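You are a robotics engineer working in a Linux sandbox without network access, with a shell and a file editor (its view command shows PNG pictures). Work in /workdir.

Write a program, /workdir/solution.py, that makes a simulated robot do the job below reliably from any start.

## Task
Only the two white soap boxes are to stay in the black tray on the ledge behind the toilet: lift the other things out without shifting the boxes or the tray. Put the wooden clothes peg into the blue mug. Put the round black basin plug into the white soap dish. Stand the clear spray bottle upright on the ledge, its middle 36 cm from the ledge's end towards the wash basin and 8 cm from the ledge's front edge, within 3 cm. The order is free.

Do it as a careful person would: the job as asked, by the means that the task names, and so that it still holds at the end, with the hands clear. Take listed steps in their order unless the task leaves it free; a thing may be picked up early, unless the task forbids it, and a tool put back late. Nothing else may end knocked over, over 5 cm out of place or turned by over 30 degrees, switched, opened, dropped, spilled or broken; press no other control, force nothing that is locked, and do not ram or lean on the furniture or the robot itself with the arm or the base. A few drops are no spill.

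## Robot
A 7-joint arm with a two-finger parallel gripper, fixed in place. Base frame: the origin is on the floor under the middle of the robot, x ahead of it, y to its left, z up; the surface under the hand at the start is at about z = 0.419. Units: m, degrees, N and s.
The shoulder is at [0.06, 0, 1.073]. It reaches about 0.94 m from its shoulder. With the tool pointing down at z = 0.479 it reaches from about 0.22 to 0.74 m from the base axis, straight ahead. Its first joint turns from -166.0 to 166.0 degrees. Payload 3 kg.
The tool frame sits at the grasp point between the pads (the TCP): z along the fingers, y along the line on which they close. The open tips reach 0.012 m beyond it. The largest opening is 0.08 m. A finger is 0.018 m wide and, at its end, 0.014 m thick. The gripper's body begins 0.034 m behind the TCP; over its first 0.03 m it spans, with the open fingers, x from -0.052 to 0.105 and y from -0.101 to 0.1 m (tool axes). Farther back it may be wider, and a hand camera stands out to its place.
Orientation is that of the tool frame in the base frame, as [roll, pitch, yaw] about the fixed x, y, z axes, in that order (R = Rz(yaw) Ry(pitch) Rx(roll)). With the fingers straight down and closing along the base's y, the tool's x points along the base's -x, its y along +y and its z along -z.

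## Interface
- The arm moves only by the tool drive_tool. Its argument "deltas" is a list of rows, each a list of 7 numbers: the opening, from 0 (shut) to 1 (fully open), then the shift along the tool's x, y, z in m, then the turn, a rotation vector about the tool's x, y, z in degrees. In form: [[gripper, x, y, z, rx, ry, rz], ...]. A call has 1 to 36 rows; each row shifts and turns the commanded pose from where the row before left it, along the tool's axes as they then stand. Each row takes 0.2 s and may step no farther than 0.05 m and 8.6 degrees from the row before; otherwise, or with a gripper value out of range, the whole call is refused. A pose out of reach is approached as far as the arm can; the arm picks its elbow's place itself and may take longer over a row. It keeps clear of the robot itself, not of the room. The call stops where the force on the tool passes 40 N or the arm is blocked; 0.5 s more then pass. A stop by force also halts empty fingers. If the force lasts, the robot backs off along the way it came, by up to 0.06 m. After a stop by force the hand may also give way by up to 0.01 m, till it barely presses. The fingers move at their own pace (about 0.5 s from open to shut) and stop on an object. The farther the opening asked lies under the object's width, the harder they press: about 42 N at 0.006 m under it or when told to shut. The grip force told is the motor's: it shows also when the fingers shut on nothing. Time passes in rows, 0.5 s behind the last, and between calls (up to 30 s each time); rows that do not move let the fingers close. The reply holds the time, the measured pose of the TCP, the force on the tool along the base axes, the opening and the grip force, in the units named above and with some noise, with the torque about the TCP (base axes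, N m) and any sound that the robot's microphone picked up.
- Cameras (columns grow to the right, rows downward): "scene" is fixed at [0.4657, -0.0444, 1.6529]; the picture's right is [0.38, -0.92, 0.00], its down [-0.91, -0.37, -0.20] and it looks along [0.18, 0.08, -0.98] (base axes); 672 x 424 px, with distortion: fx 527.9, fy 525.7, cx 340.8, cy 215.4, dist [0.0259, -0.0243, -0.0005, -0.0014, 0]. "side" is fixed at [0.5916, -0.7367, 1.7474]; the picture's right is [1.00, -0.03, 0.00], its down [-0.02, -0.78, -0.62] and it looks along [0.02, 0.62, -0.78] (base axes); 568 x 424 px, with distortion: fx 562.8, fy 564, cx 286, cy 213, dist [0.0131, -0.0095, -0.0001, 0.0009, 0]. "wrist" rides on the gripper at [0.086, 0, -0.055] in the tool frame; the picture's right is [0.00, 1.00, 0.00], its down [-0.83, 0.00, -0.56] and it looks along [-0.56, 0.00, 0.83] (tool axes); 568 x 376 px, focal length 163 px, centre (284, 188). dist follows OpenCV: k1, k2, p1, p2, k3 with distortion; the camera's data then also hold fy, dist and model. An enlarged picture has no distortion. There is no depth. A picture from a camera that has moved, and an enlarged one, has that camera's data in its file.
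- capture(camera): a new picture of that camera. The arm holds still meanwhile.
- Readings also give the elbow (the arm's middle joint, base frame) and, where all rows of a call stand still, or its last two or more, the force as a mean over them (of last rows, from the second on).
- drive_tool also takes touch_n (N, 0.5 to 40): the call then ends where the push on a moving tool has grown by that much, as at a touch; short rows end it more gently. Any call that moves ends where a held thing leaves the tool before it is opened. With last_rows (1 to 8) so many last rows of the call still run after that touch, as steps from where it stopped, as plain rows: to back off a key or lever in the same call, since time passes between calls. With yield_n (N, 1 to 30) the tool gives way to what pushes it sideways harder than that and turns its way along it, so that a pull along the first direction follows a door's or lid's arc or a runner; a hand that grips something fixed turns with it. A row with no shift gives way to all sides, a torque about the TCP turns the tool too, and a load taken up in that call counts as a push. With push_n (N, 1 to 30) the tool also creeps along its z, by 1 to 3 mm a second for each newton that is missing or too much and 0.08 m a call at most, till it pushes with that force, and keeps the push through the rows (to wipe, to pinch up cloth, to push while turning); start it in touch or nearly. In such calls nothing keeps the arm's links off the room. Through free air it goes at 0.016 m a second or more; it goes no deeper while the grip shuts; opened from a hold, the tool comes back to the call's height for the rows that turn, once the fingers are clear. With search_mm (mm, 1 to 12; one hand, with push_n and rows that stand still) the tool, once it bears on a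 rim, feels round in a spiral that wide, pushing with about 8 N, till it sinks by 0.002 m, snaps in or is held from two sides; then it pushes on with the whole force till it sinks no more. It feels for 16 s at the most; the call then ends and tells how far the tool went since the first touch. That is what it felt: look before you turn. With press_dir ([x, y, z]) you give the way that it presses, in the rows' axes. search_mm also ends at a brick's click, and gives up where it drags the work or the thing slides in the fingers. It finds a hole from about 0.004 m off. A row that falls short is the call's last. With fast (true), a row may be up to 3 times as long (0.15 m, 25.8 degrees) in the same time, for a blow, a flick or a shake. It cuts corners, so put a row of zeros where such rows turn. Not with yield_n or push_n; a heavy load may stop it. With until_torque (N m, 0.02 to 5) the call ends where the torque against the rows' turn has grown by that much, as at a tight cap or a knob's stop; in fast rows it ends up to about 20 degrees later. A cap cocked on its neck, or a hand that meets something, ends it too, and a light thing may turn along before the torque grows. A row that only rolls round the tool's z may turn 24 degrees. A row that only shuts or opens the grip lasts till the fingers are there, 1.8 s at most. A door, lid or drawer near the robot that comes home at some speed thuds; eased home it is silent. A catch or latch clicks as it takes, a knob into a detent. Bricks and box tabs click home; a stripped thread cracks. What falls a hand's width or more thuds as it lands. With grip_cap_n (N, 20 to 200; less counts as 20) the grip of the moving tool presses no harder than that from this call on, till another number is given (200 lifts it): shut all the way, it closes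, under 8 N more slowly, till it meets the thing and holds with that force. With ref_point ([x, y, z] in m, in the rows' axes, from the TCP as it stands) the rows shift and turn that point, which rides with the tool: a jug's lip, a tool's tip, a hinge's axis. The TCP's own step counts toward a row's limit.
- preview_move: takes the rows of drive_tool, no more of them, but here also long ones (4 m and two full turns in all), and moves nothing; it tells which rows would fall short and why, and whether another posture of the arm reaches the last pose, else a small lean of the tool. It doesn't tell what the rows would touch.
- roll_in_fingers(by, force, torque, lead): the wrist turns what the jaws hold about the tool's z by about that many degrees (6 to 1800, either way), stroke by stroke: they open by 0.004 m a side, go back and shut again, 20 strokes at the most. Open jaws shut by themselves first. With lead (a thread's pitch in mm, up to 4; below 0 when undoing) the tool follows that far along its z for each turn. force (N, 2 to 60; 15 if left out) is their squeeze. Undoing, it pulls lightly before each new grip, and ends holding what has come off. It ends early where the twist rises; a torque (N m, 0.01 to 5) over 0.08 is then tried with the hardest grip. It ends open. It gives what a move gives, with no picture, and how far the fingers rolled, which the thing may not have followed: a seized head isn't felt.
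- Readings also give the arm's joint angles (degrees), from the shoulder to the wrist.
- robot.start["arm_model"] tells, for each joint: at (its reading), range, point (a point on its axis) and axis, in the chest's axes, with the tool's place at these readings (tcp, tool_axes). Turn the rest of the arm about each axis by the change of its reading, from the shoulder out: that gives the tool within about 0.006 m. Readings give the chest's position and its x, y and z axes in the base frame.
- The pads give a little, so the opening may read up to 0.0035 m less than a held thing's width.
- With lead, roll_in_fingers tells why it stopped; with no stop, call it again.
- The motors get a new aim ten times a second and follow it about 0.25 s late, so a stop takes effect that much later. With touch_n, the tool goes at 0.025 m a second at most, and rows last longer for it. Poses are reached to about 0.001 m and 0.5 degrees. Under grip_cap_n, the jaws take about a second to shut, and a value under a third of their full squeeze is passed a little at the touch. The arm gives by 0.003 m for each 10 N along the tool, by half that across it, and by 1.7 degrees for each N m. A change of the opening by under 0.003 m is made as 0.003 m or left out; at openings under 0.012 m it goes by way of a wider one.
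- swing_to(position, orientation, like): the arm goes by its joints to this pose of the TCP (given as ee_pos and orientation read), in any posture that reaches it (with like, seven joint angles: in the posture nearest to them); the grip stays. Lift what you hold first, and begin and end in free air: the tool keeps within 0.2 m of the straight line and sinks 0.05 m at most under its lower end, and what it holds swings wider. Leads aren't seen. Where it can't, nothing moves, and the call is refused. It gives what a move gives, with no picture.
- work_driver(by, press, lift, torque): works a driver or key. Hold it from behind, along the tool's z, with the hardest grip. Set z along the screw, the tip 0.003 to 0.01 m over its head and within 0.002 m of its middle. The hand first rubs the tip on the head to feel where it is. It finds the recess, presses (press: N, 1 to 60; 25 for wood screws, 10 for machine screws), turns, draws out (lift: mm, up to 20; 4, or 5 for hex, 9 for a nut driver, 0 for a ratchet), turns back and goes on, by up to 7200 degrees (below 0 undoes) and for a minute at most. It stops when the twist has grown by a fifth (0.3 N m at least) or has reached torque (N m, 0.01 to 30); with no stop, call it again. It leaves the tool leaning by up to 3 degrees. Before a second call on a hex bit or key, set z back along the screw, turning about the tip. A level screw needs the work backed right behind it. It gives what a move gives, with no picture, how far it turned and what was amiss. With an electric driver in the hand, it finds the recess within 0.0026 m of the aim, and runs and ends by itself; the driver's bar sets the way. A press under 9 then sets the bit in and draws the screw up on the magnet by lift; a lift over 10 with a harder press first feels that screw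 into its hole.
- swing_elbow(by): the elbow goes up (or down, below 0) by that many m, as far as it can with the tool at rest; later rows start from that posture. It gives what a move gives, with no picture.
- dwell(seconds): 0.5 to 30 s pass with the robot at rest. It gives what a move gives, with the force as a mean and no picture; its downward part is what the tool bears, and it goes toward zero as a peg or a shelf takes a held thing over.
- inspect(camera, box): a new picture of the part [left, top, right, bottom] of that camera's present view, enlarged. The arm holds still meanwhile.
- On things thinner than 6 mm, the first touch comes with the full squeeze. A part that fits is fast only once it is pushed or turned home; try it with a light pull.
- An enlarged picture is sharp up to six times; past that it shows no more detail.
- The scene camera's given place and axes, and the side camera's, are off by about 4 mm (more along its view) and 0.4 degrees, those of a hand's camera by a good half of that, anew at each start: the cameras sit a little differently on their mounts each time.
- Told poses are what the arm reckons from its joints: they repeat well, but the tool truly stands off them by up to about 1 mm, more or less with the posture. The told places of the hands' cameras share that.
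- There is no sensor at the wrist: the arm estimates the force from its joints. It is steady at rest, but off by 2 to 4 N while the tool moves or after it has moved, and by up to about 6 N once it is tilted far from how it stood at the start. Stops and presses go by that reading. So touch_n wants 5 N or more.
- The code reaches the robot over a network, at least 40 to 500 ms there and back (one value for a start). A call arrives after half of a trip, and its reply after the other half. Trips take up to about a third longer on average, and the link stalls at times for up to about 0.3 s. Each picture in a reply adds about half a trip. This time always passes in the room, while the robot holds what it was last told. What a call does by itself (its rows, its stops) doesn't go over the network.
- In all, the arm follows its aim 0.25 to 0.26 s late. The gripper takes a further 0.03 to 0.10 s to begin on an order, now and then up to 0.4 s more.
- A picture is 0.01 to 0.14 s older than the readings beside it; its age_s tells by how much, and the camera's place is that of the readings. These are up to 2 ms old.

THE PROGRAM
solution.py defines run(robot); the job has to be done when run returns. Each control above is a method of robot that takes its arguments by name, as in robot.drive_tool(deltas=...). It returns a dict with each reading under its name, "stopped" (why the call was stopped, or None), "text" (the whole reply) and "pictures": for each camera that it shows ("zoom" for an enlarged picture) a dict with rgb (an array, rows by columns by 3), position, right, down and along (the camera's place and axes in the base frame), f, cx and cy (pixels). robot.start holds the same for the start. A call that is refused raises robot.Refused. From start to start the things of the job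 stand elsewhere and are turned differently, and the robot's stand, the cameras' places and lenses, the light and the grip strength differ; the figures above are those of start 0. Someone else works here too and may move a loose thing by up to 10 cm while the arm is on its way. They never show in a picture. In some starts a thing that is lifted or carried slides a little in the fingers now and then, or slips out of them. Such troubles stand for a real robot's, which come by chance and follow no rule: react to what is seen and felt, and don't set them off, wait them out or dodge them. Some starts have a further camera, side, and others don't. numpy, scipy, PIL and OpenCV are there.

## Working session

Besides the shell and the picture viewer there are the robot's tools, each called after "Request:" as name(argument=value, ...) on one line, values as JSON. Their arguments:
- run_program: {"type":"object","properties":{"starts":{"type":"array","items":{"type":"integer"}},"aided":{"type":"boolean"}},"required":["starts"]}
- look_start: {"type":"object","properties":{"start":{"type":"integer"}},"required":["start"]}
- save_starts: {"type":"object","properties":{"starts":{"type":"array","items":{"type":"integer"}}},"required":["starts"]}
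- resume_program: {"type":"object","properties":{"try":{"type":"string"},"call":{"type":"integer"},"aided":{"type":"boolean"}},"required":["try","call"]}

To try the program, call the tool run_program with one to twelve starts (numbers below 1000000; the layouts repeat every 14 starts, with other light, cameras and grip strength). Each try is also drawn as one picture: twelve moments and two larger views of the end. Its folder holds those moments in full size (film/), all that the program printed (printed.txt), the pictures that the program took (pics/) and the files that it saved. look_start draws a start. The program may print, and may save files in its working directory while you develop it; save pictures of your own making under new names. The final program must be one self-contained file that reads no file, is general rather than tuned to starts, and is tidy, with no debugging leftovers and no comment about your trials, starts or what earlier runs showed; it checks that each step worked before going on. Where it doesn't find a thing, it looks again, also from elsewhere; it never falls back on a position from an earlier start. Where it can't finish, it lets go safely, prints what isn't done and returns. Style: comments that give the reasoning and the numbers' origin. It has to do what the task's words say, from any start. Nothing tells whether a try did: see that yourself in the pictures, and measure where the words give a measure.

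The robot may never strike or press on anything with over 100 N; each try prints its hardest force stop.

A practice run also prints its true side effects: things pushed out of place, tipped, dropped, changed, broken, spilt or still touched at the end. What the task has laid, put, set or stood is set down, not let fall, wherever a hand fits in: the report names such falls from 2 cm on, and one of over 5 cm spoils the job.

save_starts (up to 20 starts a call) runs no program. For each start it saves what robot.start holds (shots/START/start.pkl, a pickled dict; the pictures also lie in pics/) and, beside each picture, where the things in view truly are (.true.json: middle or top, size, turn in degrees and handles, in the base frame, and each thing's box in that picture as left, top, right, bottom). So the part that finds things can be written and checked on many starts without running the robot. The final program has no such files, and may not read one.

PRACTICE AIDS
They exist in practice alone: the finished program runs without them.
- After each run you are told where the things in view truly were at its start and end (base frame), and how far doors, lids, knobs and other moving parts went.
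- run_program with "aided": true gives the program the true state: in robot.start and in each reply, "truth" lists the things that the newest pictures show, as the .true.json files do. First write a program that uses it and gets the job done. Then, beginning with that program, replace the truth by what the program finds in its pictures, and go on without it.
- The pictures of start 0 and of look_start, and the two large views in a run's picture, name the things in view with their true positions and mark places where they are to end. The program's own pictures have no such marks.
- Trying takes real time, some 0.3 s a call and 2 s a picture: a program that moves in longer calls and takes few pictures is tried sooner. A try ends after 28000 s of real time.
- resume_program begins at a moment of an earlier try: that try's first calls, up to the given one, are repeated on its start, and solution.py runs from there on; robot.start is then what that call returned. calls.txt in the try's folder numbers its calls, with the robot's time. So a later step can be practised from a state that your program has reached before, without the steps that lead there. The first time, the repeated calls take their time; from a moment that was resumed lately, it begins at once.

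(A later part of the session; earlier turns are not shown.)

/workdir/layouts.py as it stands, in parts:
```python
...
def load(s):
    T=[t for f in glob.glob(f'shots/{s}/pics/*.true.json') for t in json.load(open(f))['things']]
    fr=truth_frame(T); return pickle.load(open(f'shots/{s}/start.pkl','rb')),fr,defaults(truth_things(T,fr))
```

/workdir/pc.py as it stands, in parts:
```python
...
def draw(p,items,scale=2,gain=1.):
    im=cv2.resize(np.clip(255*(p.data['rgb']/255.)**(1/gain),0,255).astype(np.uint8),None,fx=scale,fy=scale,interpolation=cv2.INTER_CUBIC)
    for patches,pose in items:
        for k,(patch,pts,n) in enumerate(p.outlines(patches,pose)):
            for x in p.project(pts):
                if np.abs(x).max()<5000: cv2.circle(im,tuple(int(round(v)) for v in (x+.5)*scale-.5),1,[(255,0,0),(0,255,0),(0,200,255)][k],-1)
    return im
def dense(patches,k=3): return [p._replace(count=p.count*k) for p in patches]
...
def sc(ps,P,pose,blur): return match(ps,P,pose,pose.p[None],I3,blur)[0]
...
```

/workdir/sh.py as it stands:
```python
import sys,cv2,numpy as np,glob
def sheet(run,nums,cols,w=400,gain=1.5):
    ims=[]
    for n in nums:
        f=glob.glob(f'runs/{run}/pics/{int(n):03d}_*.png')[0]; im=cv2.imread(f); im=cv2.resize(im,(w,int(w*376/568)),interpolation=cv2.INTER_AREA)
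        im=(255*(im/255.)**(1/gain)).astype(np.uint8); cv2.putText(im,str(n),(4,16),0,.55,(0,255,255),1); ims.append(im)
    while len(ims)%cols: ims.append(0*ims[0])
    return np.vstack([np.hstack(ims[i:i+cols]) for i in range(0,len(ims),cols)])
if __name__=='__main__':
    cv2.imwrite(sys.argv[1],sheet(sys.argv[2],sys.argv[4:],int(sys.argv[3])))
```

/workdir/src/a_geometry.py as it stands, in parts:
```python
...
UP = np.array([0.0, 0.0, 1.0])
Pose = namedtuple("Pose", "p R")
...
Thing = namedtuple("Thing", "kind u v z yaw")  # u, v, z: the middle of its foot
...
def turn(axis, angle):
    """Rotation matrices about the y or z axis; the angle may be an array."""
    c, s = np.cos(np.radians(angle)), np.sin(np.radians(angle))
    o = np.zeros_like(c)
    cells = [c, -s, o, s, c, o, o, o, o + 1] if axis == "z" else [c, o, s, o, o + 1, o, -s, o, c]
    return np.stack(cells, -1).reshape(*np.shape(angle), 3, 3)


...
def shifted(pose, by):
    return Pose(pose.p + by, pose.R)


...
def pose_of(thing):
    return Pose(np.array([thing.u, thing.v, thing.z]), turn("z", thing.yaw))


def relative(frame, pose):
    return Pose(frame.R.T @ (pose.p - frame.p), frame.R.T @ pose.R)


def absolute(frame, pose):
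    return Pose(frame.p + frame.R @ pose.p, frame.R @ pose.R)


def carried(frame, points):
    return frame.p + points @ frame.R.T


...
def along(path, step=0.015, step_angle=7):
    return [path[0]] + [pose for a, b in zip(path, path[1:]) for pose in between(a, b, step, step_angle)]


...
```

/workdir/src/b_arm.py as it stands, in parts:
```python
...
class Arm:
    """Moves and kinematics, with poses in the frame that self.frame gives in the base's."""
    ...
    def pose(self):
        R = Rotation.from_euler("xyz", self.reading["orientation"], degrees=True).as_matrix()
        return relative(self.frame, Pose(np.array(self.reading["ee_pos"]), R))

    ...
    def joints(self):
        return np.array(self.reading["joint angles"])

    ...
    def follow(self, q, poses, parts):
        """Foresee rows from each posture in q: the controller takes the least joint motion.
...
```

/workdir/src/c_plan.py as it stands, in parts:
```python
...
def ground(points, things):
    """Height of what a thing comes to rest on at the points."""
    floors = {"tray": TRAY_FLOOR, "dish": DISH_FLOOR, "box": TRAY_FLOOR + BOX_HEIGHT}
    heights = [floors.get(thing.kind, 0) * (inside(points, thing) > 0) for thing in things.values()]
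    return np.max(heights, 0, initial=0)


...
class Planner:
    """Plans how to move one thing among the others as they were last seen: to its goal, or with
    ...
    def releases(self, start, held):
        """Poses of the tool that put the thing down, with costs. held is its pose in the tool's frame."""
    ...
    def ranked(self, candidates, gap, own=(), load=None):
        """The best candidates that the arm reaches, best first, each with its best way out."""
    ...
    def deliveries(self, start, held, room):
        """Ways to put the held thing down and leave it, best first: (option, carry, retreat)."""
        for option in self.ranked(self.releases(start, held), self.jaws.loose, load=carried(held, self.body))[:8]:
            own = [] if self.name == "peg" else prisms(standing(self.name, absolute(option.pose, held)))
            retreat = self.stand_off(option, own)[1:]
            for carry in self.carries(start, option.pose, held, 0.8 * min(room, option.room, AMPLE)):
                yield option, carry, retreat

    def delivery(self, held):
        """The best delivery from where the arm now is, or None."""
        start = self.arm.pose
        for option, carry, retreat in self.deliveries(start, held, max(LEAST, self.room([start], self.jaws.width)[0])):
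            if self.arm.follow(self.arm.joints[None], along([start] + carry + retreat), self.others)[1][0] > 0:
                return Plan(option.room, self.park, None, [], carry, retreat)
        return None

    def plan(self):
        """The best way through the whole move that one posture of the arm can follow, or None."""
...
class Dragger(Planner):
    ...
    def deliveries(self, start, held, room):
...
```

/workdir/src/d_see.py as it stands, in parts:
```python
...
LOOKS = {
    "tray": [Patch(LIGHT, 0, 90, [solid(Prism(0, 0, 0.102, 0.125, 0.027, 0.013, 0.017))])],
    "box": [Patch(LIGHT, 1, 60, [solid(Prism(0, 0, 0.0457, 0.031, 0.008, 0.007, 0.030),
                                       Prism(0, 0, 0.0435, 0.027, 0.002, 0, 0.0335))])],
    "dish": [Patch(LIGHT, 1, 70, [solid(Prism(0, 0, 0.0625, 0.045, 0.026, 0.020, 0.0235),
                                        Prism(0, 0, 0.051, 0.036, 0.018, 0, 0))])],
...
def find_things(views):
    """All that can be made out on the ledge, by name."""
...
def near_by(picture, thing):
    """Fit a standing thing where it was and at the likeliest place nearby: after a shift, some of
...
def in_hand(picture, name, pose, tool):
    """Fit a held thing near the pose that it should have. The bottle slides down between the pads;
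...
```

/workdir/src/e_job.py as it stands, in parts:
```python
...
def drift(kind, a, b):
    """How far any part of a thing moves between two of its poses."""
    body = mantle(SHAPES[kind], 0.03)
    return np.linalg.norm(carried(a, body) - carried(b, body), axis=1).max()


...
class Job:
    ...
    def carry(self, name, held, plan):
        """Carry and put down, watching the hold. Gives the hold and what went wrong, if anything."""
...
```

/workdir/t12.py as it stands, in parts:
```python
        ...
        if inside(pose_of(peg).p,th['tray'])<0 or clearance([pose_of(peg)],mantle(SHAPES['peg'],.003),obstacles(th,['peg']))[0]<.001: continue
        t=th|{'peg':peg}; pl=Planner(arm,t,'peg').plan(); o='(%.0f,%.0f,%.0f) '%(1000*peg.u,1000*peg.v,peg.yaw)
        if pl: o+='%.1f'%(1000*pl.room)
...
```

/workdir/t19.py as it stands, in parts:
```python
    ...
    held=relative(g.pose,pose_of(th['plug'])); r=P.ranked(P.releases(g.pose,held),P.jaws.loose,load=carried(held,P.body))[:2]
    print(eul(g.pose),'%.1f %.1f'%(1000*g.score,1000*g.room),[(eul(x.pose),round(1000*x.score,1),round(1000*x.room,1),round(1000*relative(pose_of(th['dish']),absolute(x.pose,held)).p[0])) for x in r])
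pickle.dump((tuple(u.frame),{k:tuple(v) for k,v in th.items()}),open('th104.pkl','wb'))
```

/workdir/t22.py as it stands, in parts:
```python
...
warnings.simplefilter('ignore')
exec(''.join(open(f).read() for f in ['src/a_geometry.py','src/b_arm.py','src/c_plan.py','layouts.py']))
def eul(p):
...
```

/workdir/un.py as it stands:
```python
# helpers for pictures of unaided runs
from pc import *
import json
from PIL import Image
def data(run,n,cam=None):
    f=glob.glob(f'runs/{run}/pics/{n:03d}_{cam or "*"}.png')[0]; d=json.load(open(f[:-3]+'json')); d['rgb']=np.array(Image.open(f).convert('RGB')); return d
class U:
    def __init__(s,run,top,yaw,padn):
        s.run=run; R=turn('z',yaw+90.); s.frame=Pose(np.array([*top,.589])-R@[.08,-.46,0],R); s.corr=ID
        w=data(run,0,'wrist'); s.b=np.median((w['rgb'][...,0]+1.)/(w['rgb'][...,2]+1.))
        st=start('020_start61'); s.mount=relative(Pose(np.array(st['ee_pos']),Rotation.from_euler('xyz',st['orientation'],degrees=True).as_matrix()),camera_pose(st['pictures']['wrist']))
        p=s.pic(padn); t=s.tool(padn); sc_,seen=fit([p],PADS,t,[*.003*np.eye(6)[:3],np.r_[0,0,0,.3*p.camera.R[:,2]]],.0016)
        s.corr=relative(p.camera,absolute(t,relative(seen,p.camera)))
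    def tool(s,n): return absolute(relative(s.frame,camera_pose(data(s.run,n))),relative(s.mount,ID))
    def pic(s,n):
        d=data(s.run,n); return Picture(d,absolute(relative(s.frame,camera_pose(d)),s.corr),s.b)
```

View /workdir/runs/023_start124/film.png

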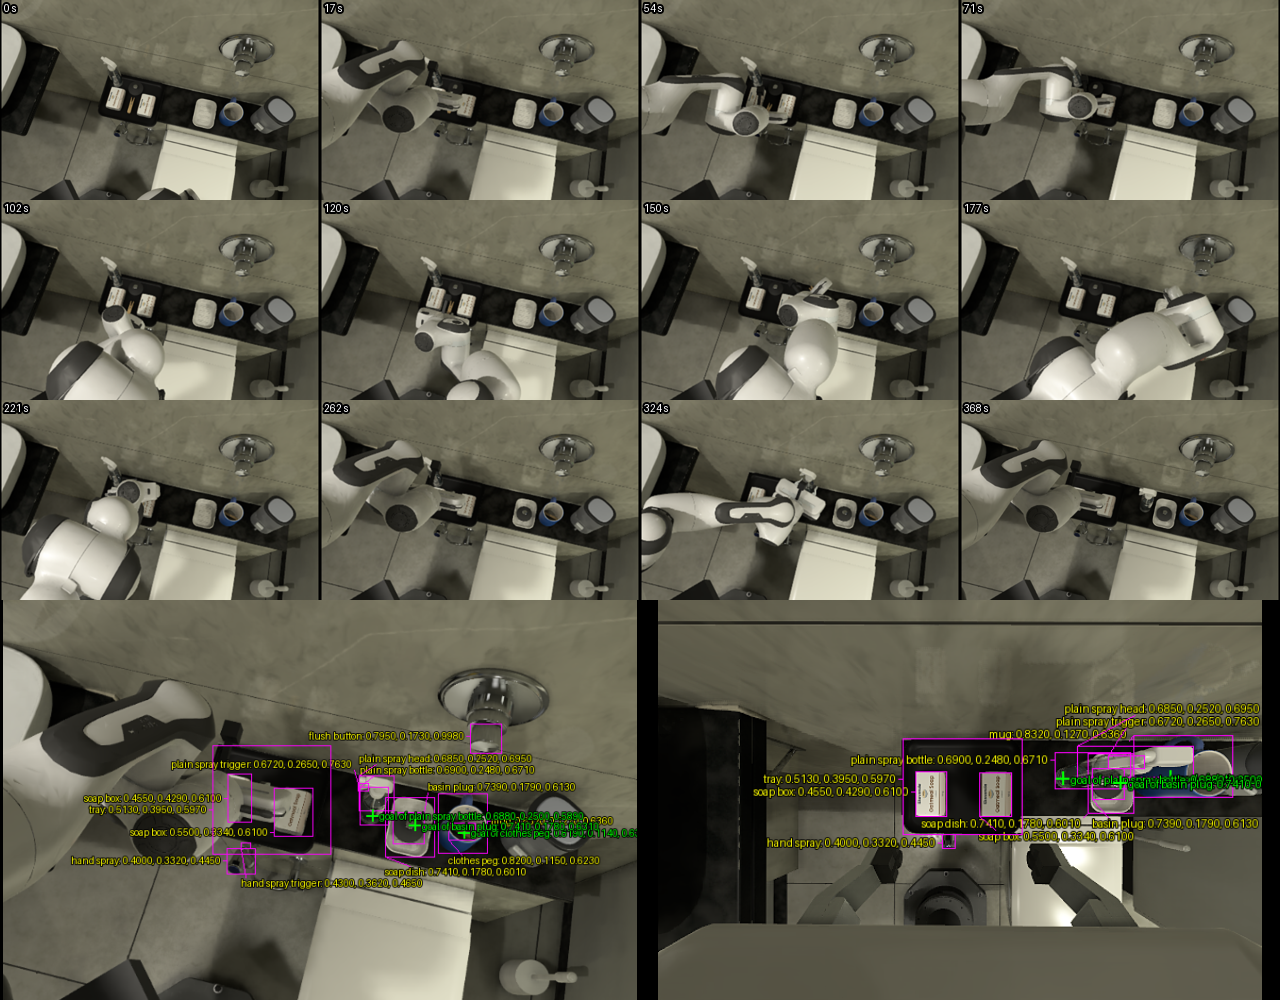

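```bash
cd /workdir && cat > t23.py <<'E'
from sh import *
import os
rows=[]
for run in ('023_start114','023_start119'):
    w=sorted(int(os.path.basename(f)[:3]) for f in glob.glob(f'runs/{run}/pics/*_wrist.png'))[1:]
    z=sorted(int(os.path.basename(f)[:3]) for f in glob.glob(f'runs/{run}/pics/*_zoom.png'))
    tr=[n for n in z if w[1]+1<n<w[2]]
    rows.append(sheet(run,[w[1]+1,tr[max(0,len(tr)-2)],tr[-1],w[3]+1],4))
rows.append(sheet('023_start124',[14,19,21,33,47,49,52,69],4))
cv2.imwrite('o.png',np.vstack(rows))
E
python3 t23.py; sed -n 28,56p runs/023_start124/calls.txt | tr '\n' ';'
```

```text
28 54.0 s swing_to;29 55.7 s drive_tool;30 56.6 s drive_tool;31 56.8 s inspect;32 58.6 s drive_tool;33 58.8 s inspect;34 60.5 s drive_tool;35 60.7 s inspect;36 62.1 s drive_tool;37 62.3 s inspect;38 63.7 s drive_tool;39 64.0 s inspect;40 65.4 s drive_tool;41 65.6 s inspect;42 67.0 s drive_tool;43 67.2 s inspect;44 68.3 s drive_tool;45 70.0 s drive_tool;46 71.2 s drive_tool;47 72.1 s drive_tool;48 73.6 s drive_tool;49 75.4 s swing_to;50 76.7 s swing_to;51 78.4 s drive_tool;52 78.6 s capture;53 79.0 s inspect;54 80.5 s swing_to;55 82.2 s swing_to;56 82.4 s capture;Traceback (most recent call last):
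  File "/workdir/t23.py", line 8, in <module>
    rows.append(sheet(run,[w[1]+1,tr[max(0,len(tr)-2)],tr[-1],w[3]+1],4))
                ~~~~~^^^^^^^^^^^^^^^^^^^^^^^^^^^^^^^^^^^^^^^^^^^^^^^^^^^
  File "/workdir/sh.py", line 5, in sheet
    f=glob.glob(f'runs/{run}/pics/{int(n):03d}_*.png')[0]; im=cv2.imread(f); im=cv2.resize(im,(w,int(w*376/568)),interpolation=cv2.INTER_AREA)
      ~~~~~~~~~~~~~~~~~~~~~~~~~~~~~~~~~~~~~~~~~~~~~~~~^^^
IndexError: list index out of range
```

View /workdir/o.png

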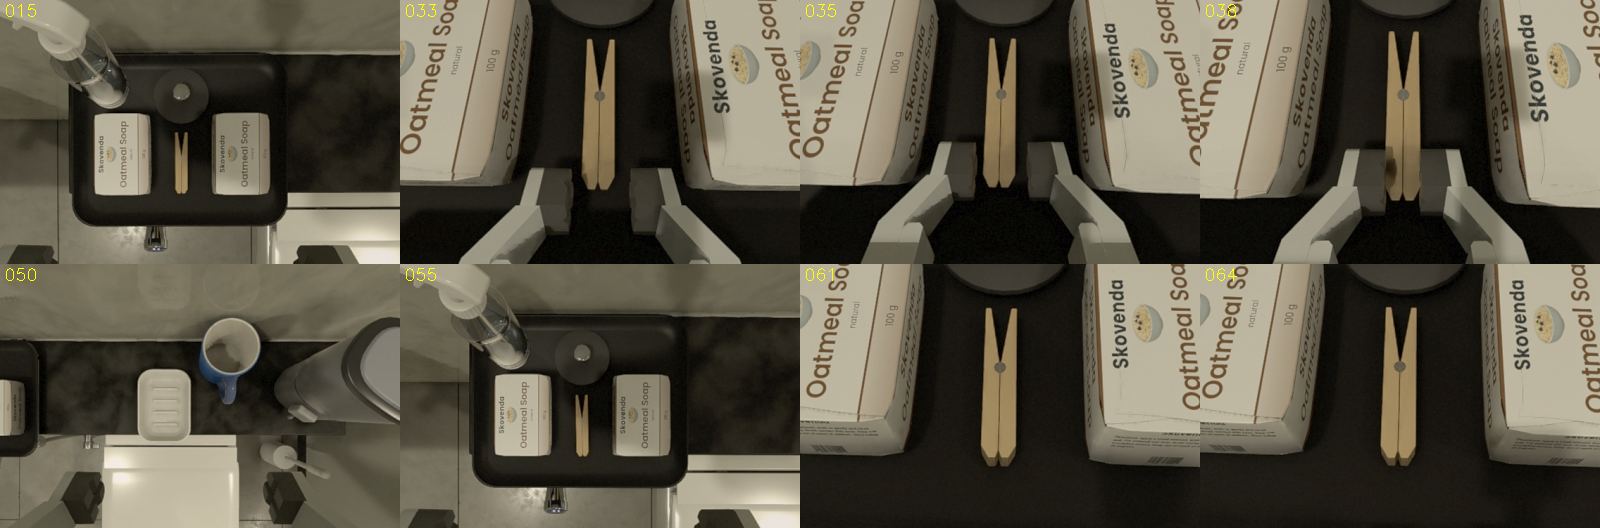

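```bash
cd /workdir && cat > t23.py <<'E'
from sh import *
import os
rows=[]
for run in ('023_start114','023_start119'):
    w=sorted(int(os.path.basename(f)[:3]) for f in glob.glob(f'runs/{run}/pics/*_wrist.png'))[1:]
    z=sorted(int(os.path.basename(f)[:3]) for f in glob.glob(f'runs/{run}/pics/*_zoom.png'))
    nxt=lambda n:min(x for x in z if x>n)
    tr=[n for n in z if nxt(w[1])<n<w[2]]
    rows.append(sheet(run,[nxt(w[1]),tr[max(0,len(tr)-2)],tr[-1],nxt(w[3])],4,360))
rows.append(sheet('023_start124',[14,19,21,33,47,49,52,69],4,360))
cv2.imwrite('o.png',np.vstack(rows))
E
python3 t23.py && echo ok
```

```text
ok
```

View /workdir/o.png

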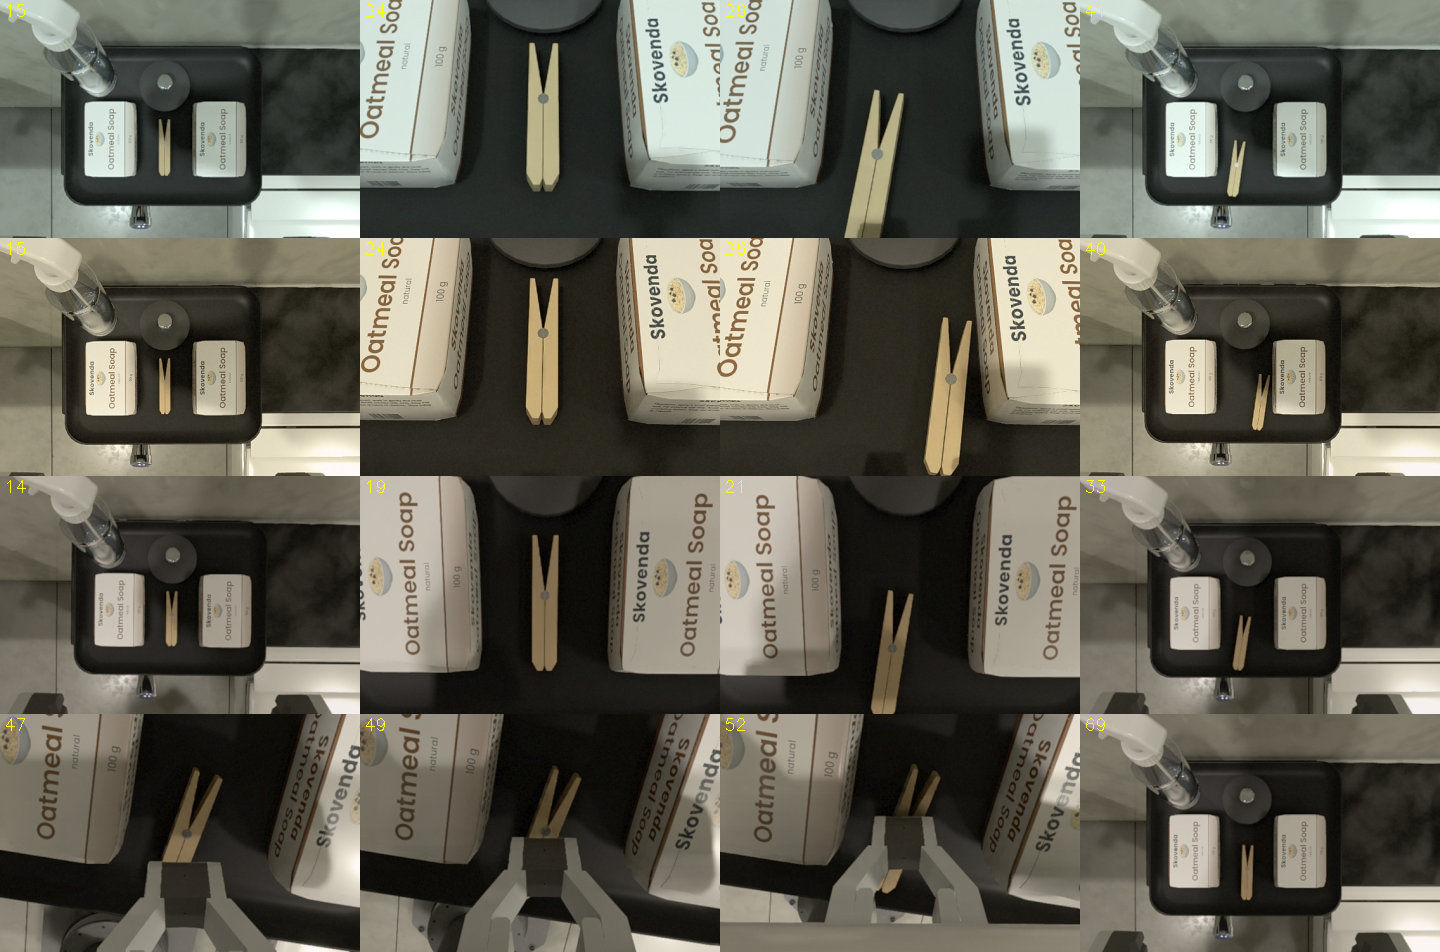

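```bash
cd /workdir; python3 sh.py o.png 023_start124 4 097 100 123 136 145 149 154 163; sed -n 122,142p runs/023_start124/calls.txt | tr '\n' ';'
```

```text
122 161.2 s drive_tool;123 161.4 s inspect;124 162.7 s drive_tool;125 163.8 s drive_tool;126 165.1 s drive_tool;127 165.3 s inspect;128 167.4 s drive_tool;129 168.6 s drive_tool;130 169.7 s drive_tool;131 169.9 s inspect;132 173.3 s drive_tool;133 174.8 s drive_tool;134 177.3 s drive_tool;135 179.4 s swing_to;136 181.7 s swing_to;137 183.4 s drive_tool;138 183.6 s capture;139 183.9 s inspect;140 185.7 s swing_to;141 187.7 s swing_to;142 187.9 s capture;
```

View /workdir/o.png

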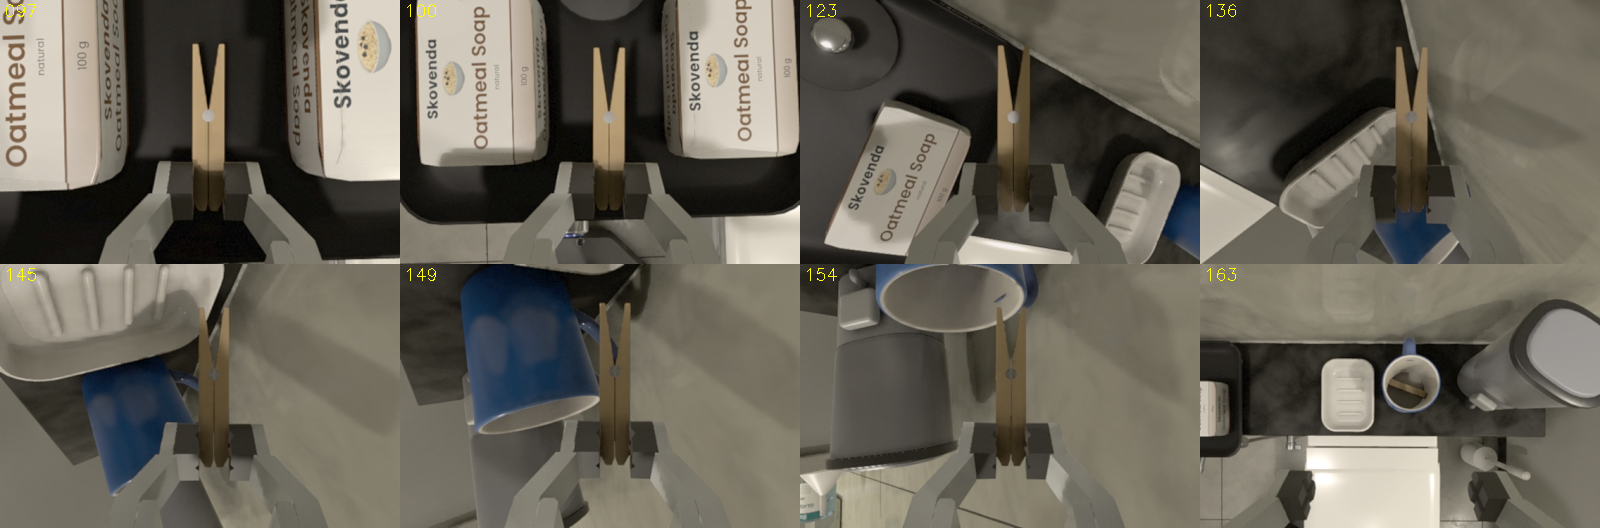

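```bash
cd /workdir && cat > t24.py <<'E'
from un import *
import types
def desc(h): 
    d=h.R[:,0]; return 'p %s swing %.1f skew %.1f'%(h.p*1000,np.degrees(np.arctan2(d[0],d[2])),np.degrees(np.arcsin(d[1])))
u=U('023_start124',(.759,.179),-45,4); print('balance',u.b)
th=find_things([[u.pic(63),u.pic(64)],[u.pic(68),u.pic(69)]])
s,p=near_by(u.pic(94),th['peg']); held=relative(u.tool(94),p); held=Pose(held.p*[1,0,1],held.R); print(desc(held))
t=u.tool(97); s,p=in_hand(u.pic(97),'peg',absolute(t,held),t); held=relative(t,p); print(97,round(s,2),desc(held)); ims=[]
for n in (100,105,109,114,118,123,127,132,136,140,145,149,154):
    t=u.tool(n); P=u.pic(n); s,p=in_hand(P,'peg',absolute(t,held),t); h=relative(t,p)
    print(n,round(s,2),desc(h),'drift %.1f'%(1000*drift('peg',held,h)),'score as held %.2f'%sc([P],LOOKS['peg'],absolute(t,held),.0005),'tool',t.p*1000)
    if n in (149,154): ims.append(draw(P,[(dense(LOOKS['peg'],2),p)],1.2,1.5))
Image.fromarray(np.hstack(ims)).save('o.png')
pickle.dump((tuple(u.frame),{k:tuple(v) for k,v in th.items()},tuple(held),tuple(h),tuple(t)),open('th124.pkl','wb'))
E
python3 t24.py
```

```text
balance 1.2678571428571428
p [12.89  0.   28.93] swing 55.1 skew -0.5
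97 0.7 p [14.89 -0.02 27.57] swing 55.8 skew -0.2
100 0.71 p [15.04 -0.1  27.58] swing 53.4 skew -0.1 drift 1.6 score as held 0.70 tool [ -10.28 -136.37   60.02]
105 0.68 p [14.68 -0.01 27.66] swing 56.2 skew -0.2 drift 0.5 score as held 0.68 tool [  15.69 -136.93   84.56]
109 0.66 p [14.71 -0.01 27.73] swing 56.9 skew -0.2 drift 1.0 score as held 0.66 tool [  55.11 -136.8   108.54]
114 0.67 p [14.68 -0.09 28.  ] swing 52.9 skew -0.1 drift 2.3 score as held 0.67 tool [  82.5  -150.23  109.9 ]
118 0.66 p [14.51 -0.08 28.1 ] swing 60.3 skew -0.1 drift 3.6 score as held 0.65 tool [  81.81 -192.03  111.47]
123 0.68 p [14.25 -0.15 28.19] swing 55.6 skew -0.1 drift 1.0 score as held 0.65 tool [  82.2  -233.31  112.04]
127 0.68 p [14.34  0.01 27.61] swing 56.9 skew -0.2 drift 1.2 score as held 0.67 tool [  81.28 -273.98  111.46]
132 0.66 p [13.95 -0.06 28.44] swing 56.3 skew 0.0 drift 1.7 score as held 0.65 tool [  82.41 -314.79  112.02]
136 0.67 p [13.65  0.05 29.34] swing 54.7 skew -0.3 drift 2.8 score as held 0.62 tool [  81.68 -356.26  112.09]
140 0.65 p [12.97 -0.14 31.47] swing 51.2 skew 0.2 drift 7.3 score as held 0.52 tool [  82.24 -397.53  112.09]
145 0.64 p [12.58 -0.17 31.39] swing 53.7 skew -0.0 drift 5.8 score as held 0.51 tool [  80.74 -438.63  111.72]
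149 0.63 p [12.85 -0.24 31.27] swing 53.9 skew 0.2 drift 5.4 score as held 0.50 tool [  81.28 -480.64  129.95]
154 0.63 p [ 9.18 -0.05 33.47] swing 53.2 skew 0.0 drift 9.8 score as held 0.47 tool [  80.62 -520.24  175.19]
```

View /workdir/o.png

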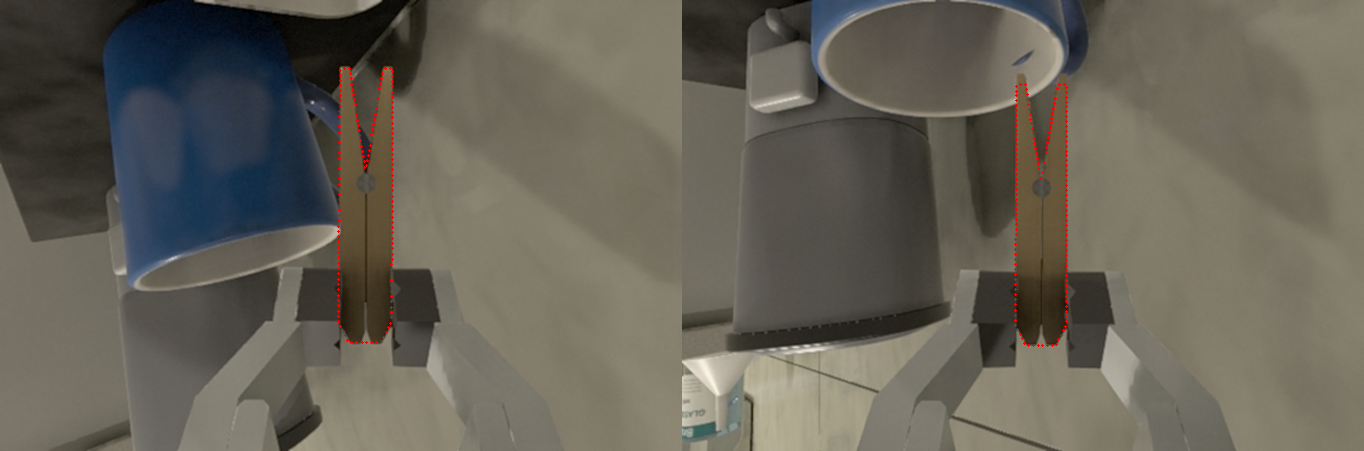

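```bash
cd /workdir && cat > t25.py <<'E'
import sys,time,types,warnings
warnings.simplefilter('ignore')
exec(''.join(open(f).read() for f in ['src/a_geometry.py','src/b_arm.py','src/c_plan.py','layouts.py']))
np.set_printoptions(precision=1,suppress=True,linewidth=200)
def eul(p):
    a=Rotation.from_matrix(p.R).as_euler('ZYZ',degrees=True); return '(%.0f,%.0f,%.0f)'%(a[0],180-a[1],a[2])
def put(arm,pose,q):
    b=absolute(arm.frame,pose); arm.reading={'ee_pos':b.p,'orientation':Rotation.from_matrix(b.R).as_euler('xyz',degrees=True),'joint angles':q}
if __name__=='__main__':
    fr,th,held,h,t=pickle.load(open('th124.pkl','rb')); th={k:Thing(*v) for k,v in th.items()}; held,h,t=Pose(*held),Pose(*h),Pose(*t)
    st,_,_=load(12); arm=Arm(types.SimpleNamespace(start=st)); arm.frame=Pose(*fr)
    P=Planner(arm,th,'peg'); pl=P.plan(); print(pl.room,eul(pl.approach[-1]),eul(pl.carry[-1]),'real',eul(t),t.p*1000)
    i=np.argmin([np.linalg.norm(p.p-t.p) for p in pl.carry]); q,play=arm.follow(pl.posture[None],along(pl.approach+pl.carry[:i+1]),P.others); print(i,len(pl.carry),q,play,eul(pl.carry[i]))
    put(arm,pl.carry[i],q[0])
    for hh in (held,h):
        print('delivery',P.delivery(hh) is not None,'park',Planner(arm,th,'peg',park=True).delivery(hh) is not None)
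        for o,c,r in P.deliveries(arm.pose,hh,.01): print('  ',eul(o.pose),'%.1f %.1f'%(1000*o.score,1000*o.room),len(c),arm.follow(arm.joints[None],along([arm.pose]+c+r),P.others)[1],end='')
        print('\nall',[eul(o.pose) for o in P.ranked(P.releases(arm.pose,hh),P.jaws.loose,load=carried(hh,P.body))])
E
python3 t25.py
```

```text
0.008944429 (-2,35,180) (-40,45,0) real (-40,43,11) [  80.6 -520.2  175.2]
35 40 [[  14.8   63.5  -12.    65.7 -145.4   -9.6 -193.4]] [8.2] (-39,43,11)
delivery False park False
   (-10,45,-0) 6.3 8.7 10 [-inf]   (-20,45,0) 6.1 8.7 10 [-inf]   (-30,45,0) 5.9 8.7 10 [-inf]   (-40,45,0) 5.7 8.7 10 [-inf]   (-50,45,0) 5.5 8.7 10 [-inf]   (-10,50,-0) 5.4 11.8 10 [-inf]   (-10,55,0) 5.3 11.9 10 [-inf]   (-20,50,0) 5.2 11.8 10 [-inf]
all ['(-10,45,-0)', '(-20,45,0)', '(-30,45,0)', '(-40,45,0)', '(-50,45,0)', '(-10,50,-0)', '(-10,55,0)', '(-20,50,0)', '(-10,40,0)', '(0,60,0)', '(-20,40,0)', '(-20,55,0)', '(-30,50,0)', '(-10,60,0)', '(-30,40,0)', '(-40,50,0)', '(-20,35,-0)', '(-20,60,0)', '(-20,30,0)', '(-30,55,0)']
delivery False park False
   (-10,40,0) 6.7 8.9 10 [-inf]   (-20,40,0) 6.5 8.9 10 [-inf]   (-30,40,0) 6.3 8.9 10 [-inf]   (-10,45,-0) 6.1 8.4 10 [-inf]   (-40,40,0) 6.1 8.9 10 [-inf]   (-10,35,0) 6.0 6.1 10 [-inf]   (-20,45,0) 5.9 8.4 10 [-inf]   (-50,40,0) 5.9 8.9 10 [-inf]
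all ['(-10,40,0)', '(-20,40,0)', '(-30,40,0)', '(-10,45,-0)', '(-40,40,0)', '(-10,35,0)', '(-20,45,0)', '(-50,40,0)', '(-20,30,0)', '(-20,25,0)', '(-20,35,-0)', '(-30,45,0)', '(-30,30,0)', '(-30,25,-0)', '(-30,35,0)', '(-40,45,0)', '(-40,30,0)', '(-40,25,0)', '(-40,35,0)', '(-10,50,-0)']
```

```bash
cd /workdir && cat >> t25.py <<'E'
    for o,c,r in P.deliveries(arm.pose,held,.01):
        if eul(o.pose).startswith('(-40'):
            q=arm.joints[None]
            for p in [arm.pose]+c+r: print('c',p.p*1000,eul(p),end='; ')
            print()
            for p in along([arm.pose]+c+r):
                q,w=arm.follow(q,[p],P.others); print(p.p*1000,eul(p),q[0],w)
                if w[0]<-1e9: break
    print([ (p.p*1000).round() for p in pl.carry[-8:]])
E
python3 t25.py | tail -12 | cut -c1-900
```

```text
[  80.6 -537.1  174.6] (-40,44,5) [  13.9   65.2  -11.9   62.4 -147.8  -10.1 -196.5] [8.6]
[  80.6 -541.8  174.6] (-40,44,4) [  13.5   65.8  -11.8   61.3 -148.6  -10.3 -197.5] [8.4]
[  80.6 -546.5  174.5] (-40,45,2) [  13.1   66.4  -11.7   60.2 -149.4  -10.5 -198.5] [8.4]
[  80.6 -551.2  174.5] (-40,45,0) [  12.8   67.   -11.6   59.  -150.2  -10.7 -199.6] [8.3]
[  81.5 -551.2  174.4] (-40,45,-0) [  12.9   67.3  -11.9   58.6 -150.   -10.9 -199.5] [7.8]
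[  81.5 -551.2  159.9] (-40,45,0) [  12.6   69.2  -11.5   57.2 -149.8  -10.3 -199.8] [8.3]
[  81.5 -551.2  145.4] (-40,45,0) [  12.3   71.2  -11.2   55.6 -149.6   -9.8 -200. ] [9.]
[  81.5 -551.2  131. ] (-40,45,0) [  12.1   73.4  -11.1   53.7 -149.2   -9.5 -200.2] [8.8]
[  81.5 -551.2  116.5] (-40,45,0) [  11.9   75.8  -11.3   51.4 -148.7   -9.3 -200.3] [8.7]
[  81.5 -551.2  102. ] (-40,45,0) [  12.    78.5  -11.9   48.7 -147.8   -9.5 -200.4] [8.6]
[  74.  -545.   111.7] (-40,45,0) [  10.3   72.9   -7.2   57.3 -151.8   -5.7 -201. ] [-inf]
[array([  81., -482.,  129.]), array([  81., -495.,  174.]), array([  81., -509.,  175.]), array([  81., -523.,  175.]), array([  81., -537.,  175.]), array([  81., -551.,  175.]), array([  81., -551.,  174.]), array([  81., -551.,  102.])]
```

```bash
cd /workdir; nproc; cat > t26.py <<'E'
from t25 import *
from multiprocessing import Pool
def one(s):
    rng=np.random.default_rng(s); out=[]
    st,fr,th=load(s); arm=Arm(types.SimpleNamespace(start=st)); arm.frame=fr
    for name in sys.argv[1:]:
        t=dict(th)
        if name!='peg': t['peg']=Thing('peg',t['mug'].u,t['mug'].v,.005,0.)
        if name=='bottle': t['plug']=Thing('plug',t['dish'].u,t['dish'].v,.009,0.)
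        arm.reading=st; P=Planner(arm,t,name); pl=P.plan(); held=relative(pl.approach[-1],pose_of(t[name])); res=''
        q,_=arm.follow(pl.posture[None],along(pl.approach),P.others); last=pl.approach[-1]
        for i,pose in enumerate(pl.carry[:-1]):
            q,_=arm.follow(q,along([last,pose]),P.others); last=pose
            if (len(pl.carry)-2-i)%3: continue
            put(arm,pose,q[0])
            if name=='peg':
                down=pose.R.T@-UP; ax=held.R[:,0]; sg=np.sign(np.cross(ax,down)[1])
                h=absolute(Pose(down*rng.uniform(0,.004),turn('y',sg*rng.choice([0,10,20,35]))),held)
            elif name=='bottle':
                z=absolute(pose,held).p[2]-ground(absolute(pose,held).p,t); h=relative(pose,shifted(absolute(pose,held),-min(z,rng.uniform(.004,.02))*UP))
            else: h=held
            res+='.' if P.delivery(h) else 'p' if Planner(arm,t,name,park=True).delivery(h) else 'X'
        out.append(f'{name} {res}')
    return f'{s} '+'  '.join(out)
if __name__=='__main__':
    for l in Pool(4).imap(one,range(14)): print(l,flush=True)
E
time OMP_NUM_THREADS=1 python3 t26.py peg plug bottle
```

```text
2
0 peg ..pXX.XX.....  plug ..........  bottle .........
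1 peg pp....XX.....  plug .........  bottle .........
2 peg ....X........  plug ..........  bottle .........
3 peg .............  plug ..........  bottle .........
4 peg X......X.......  plug ...........  bottle .........
5 peg .XX......X.....  plug ...........  bottle .........
6 peg ...XXp..X....  plug ..........  bottle .........
7 peg ..............  plug ..........  bottle .........
8 peg .X.X..X........  plug ..........  bottle .........
9 peg ..............  plug ..........  bottle .........
10 peg .......X.....  plug ..........  bottle .........
11 peg X.....X.X.....  plug ...........  bottle .........
12 peg XX...........  plug ..........  bottle .........
13 peg XX..X........  plug ..........  bottle .........
real	2m29.447s
user	4m51.353s
sys	0m1.555s
```

```bash
cd /workdir && cat > t27.py <<'E'
from t25 import *
from multiprocessing import Pool
def one(s):
    rng=np.random.default_rng(s); cases=[]; name='peg'
    st,fr,t=load(s); arm=Arm(types.SimpleNamespace(start=st)); arm.frame=fr
    P=Planner(arm,t,name); pl=P.plan(); held=relative(pl.approach[-1],pose_of(t[name]))
    q,_=arm.follow(pl.posture[None],along(pl.approach),P.others); last=pl.approach[-1]
    for i,pose in enumerate(pl.carry[:-1]):
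        q,_=arm.follow(q,along([last,pose]),P.others); last=pose
        if (len(pl.carry)-2-i)%3: continue
        put(arm,pose,q[0])
        down=pose.R.T@-UP; ax=held.R[:,0]; sg=np.sign(np.cross(ax,down)[1]); sl=rng.uniform(0,.004); dr=rng.choice([0,10,20,35])
        h=absolute(Pose(down*sl,turn('y',sg*dr)),held)
        if not P.delivery(h): cases.append((s,i,dr,tuple(pose),q[0],tuple(h),eul(pl.carry[-1])))
    return cases
if __name__=='__main__':
    cs=[c for l in Pool(2).imap(one,range(14)) for c in l]; pickle.dump(cs,open('replan.pkl','wb'))
E
OMP_NUM_THREADS=1 python3 t27.py; cat > t28.py <<'E'
from t25 import *
for s,i,dr,pose,q,h,rel in pickle.load(open('replan.pkl','rb')):
    st,fr,t=load(s); arm=Arm(types.SimpleNamespace(start=st)); arm.frame=fr; P=Planner(arm,t,'peg'); pose,h=Pose(*pose),Pose(*h); put(arm,pose,q)
    D=list(P.deliveries(pose,h,.01)); r=[(arm.follow(q[None],along([pose]+c),P.others)[1][0],arm.follow(q[None],along([pose]+c+re),P.others)[1][0]) for o,c,re in D]
    opts=P.ranked(P.releases(pose,h),P.jaws.loose,load=carried(h,P.body))
    print(s,i,'droop',dr,eul(pose),'planned',rel,'opts',len(opts),eul(opts[0].pose) if opts else '','paths',len(D),'carry',np.sort([a for a,b in r])[::-1][:3],'all',np.sort([b for a,b in r])[::-1][:2])
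E
python3 t28.py
```

```text
0 8 droop 0 (-1,54,-175) planned (-20,15,0) opts 20 (-20,15,0) paths 0 carry [] all []
0 11 droop 35 (-5,51,-159) planned (-20,15,0) opts 20 (-40,15,180) paths 8 carry [-24.5 -31.  -31.9] all [-24.5 -31. ]
0 14 droop 35 (-8,46,-142) planned (-20,15,0) opts 20 (-20,20,180) paths 8 carry [-23.6 -30.9 -32.3] all [-23.6 -30.9]
0 20 droop 10 (-7,37,-104) planned (-20,15,0) opts 20 (-20,15,0) paths 16 carry [-29.2 -44.2 -76.8] all [-29.2 -44.2]
0 23 droop 35 (-7,34,-85) planned (-20,15,0) opts 20 (-30,15,180) paths 8 carry [-18.5 -23.  -26.4] all [-18.5 -23. ]
1 2 droop 35 (0,55,180) planned (-20,15,0) opts 20 (-40,15,180) paths 8 carry [-inf -inf -inf] all [-inf -inf]
1 5 droop 35 (0,55,180) planned (-20,15,0) opts 20 (-30,15,180) paths 8 carry [-inf -inf -inf] all [-inf -inf]
1 20 droop 35 (-7,37,-104) planned (-20,15,0) opts 20 (-30,15,180) paths 8 carry [-inf -inf -inf] all [-inf -inf]
1 23 droop 35 (-7,34,-85) planned (-20,15,0) opts 20 (-30,15,180) paths 8 carry [-inf -inf -inf] all [-inf -inf]
2 14 droop 35 (-9,47,-142) planned (-30,15,0) opts 20 (-20,20,180) paths 8 carry [-22.5 -29.4 -32.1] all [-22.5 -29.4]
4 0 droop 35 (0,55,180) planned (-20,15,0) opts 20 (-10,15,180) paths 8 carry [-11.2 -15.9 -15.9] all [-11.3 -15.9]
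4 21 droop 35 (-7,37,-103) planned (-20,15,0) opts 20 (-10,15,180) paths 8 carry [-14.5 -15.6 -17.2] all [-14.5 -15.6]
5 3 droop 35 (0,55,180) planned (-20,15,0) opts 20 (-20,15,180) paths 8 carry [-18.6 -18.6 -20.6] all [-18.6 -18.6]
5 6 droop 35 (0,55,180) planned (-20,15,0) opts 20 (-20,15,180) paths 8 carry [-18.6 -18.7 -20.7] all [-18.6 -18.7]
5 27 droop 35 (-13,31,-72) planned (-20,15,0) opts 20 (-20,15,180) paths 8 carry [-5.5 -6.5 -9.9] all [-5.5 -6.5]
6 11 droop 35 (-7,48,-150) planned (-20,15,0) opts 20 (-10,15,180) paths 8 carry [-21.9 -23.2 -27.1] all [-21.9 -23.2]
6 14 droop 35 (-8,44,-133) planned (-20,15,0) opts 20 (-10,15,180) paths 8 carry [-21.6 -23.6 -26.1] all [-21.6 -23.6]
6 17 droop 10 (-8,40,-116) planned (-20,15,0) opts 20 (-10,15,0) paths 16 carry [ -15.8  -22.8 -146.7] all [-15.8 -22.8]
6 26 droop 35 (-15,30,-67) planned (-20,15,0) opts 20 (-10,15,180) paths 11 carry [-3.  -5.5 -6.4] all [-3.4 -5.5]
8 3 droop 35 (0,55,180) planned (-30,15,0) opts 20 (-40,15,180) paths 8 carry [-inf -inf -inf] all [-inf -inf]
8 9 droop 35 (-3,53,-171) planned (-30,15,0) opts 20 (-40,15,180) paths 8 carry [-inf -inf -inf] all [-inf -inf]
8 18 droop 35 (-10,42,-126) planned (-30,15,0) opts 20 (-40,15,180) paths 8 carry [-inf -inf -inf] all [-inf -inf]
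10 23 droop 35 (-7,34,-85) planned (-20,15,0) opts 20 (-20,20,180) paths 8 carry [22.7 -inf -inf] all [22.7 -inf]
11 1 droop 35 (0,55,180) planned (-30,15,0) opts 20 (-30,15,180) paths 8 carry [-inf -inf -inf] all [-inf -inf]
11 19 droop 35 (-10,40,-116) planned (-30,15,0) opts 20 (-30,15,180) paths 8 carry [-inf -inf -inf] all [-inf -inf]
11 25 droop 35 (-12,33,-81) planned (-30,15,0) opts 20 (-30,15,180) paths 8 carry [-inf -inf -inf] all [-inf -inf]
12 0 droop 35 (0,25,180) planned (-10,45,-0) opts 20 (-20,15,0) paths 16 carry [-inf -inf -inf] all [-inf -inf]
12 3 droop 35 (0,25,180) planned (-10,45,-0) opts 20 (-20,15,0) paths 16 carry [-inf -inf -inf] all [-inf -inf]
13 0 droop 35 (0,25,180) planned (-10,45,-0) opts 20 (-20,15,0) paths 16 carry [-inf -inf -inf] all [-inf -inf]
13 3 droop 35 (0,25,180) planned (-10,45,-0) opts 20 (-20,15,0) paths 16 carry [-inf -inf -inf] all [-inf -inf]
13 12 droop 35 (1,30,-135) planned (-10,45,-0) opts 20 (-20,15,0) paths 16 carry [-inf -inf -inf] all [-inf -inf]
```

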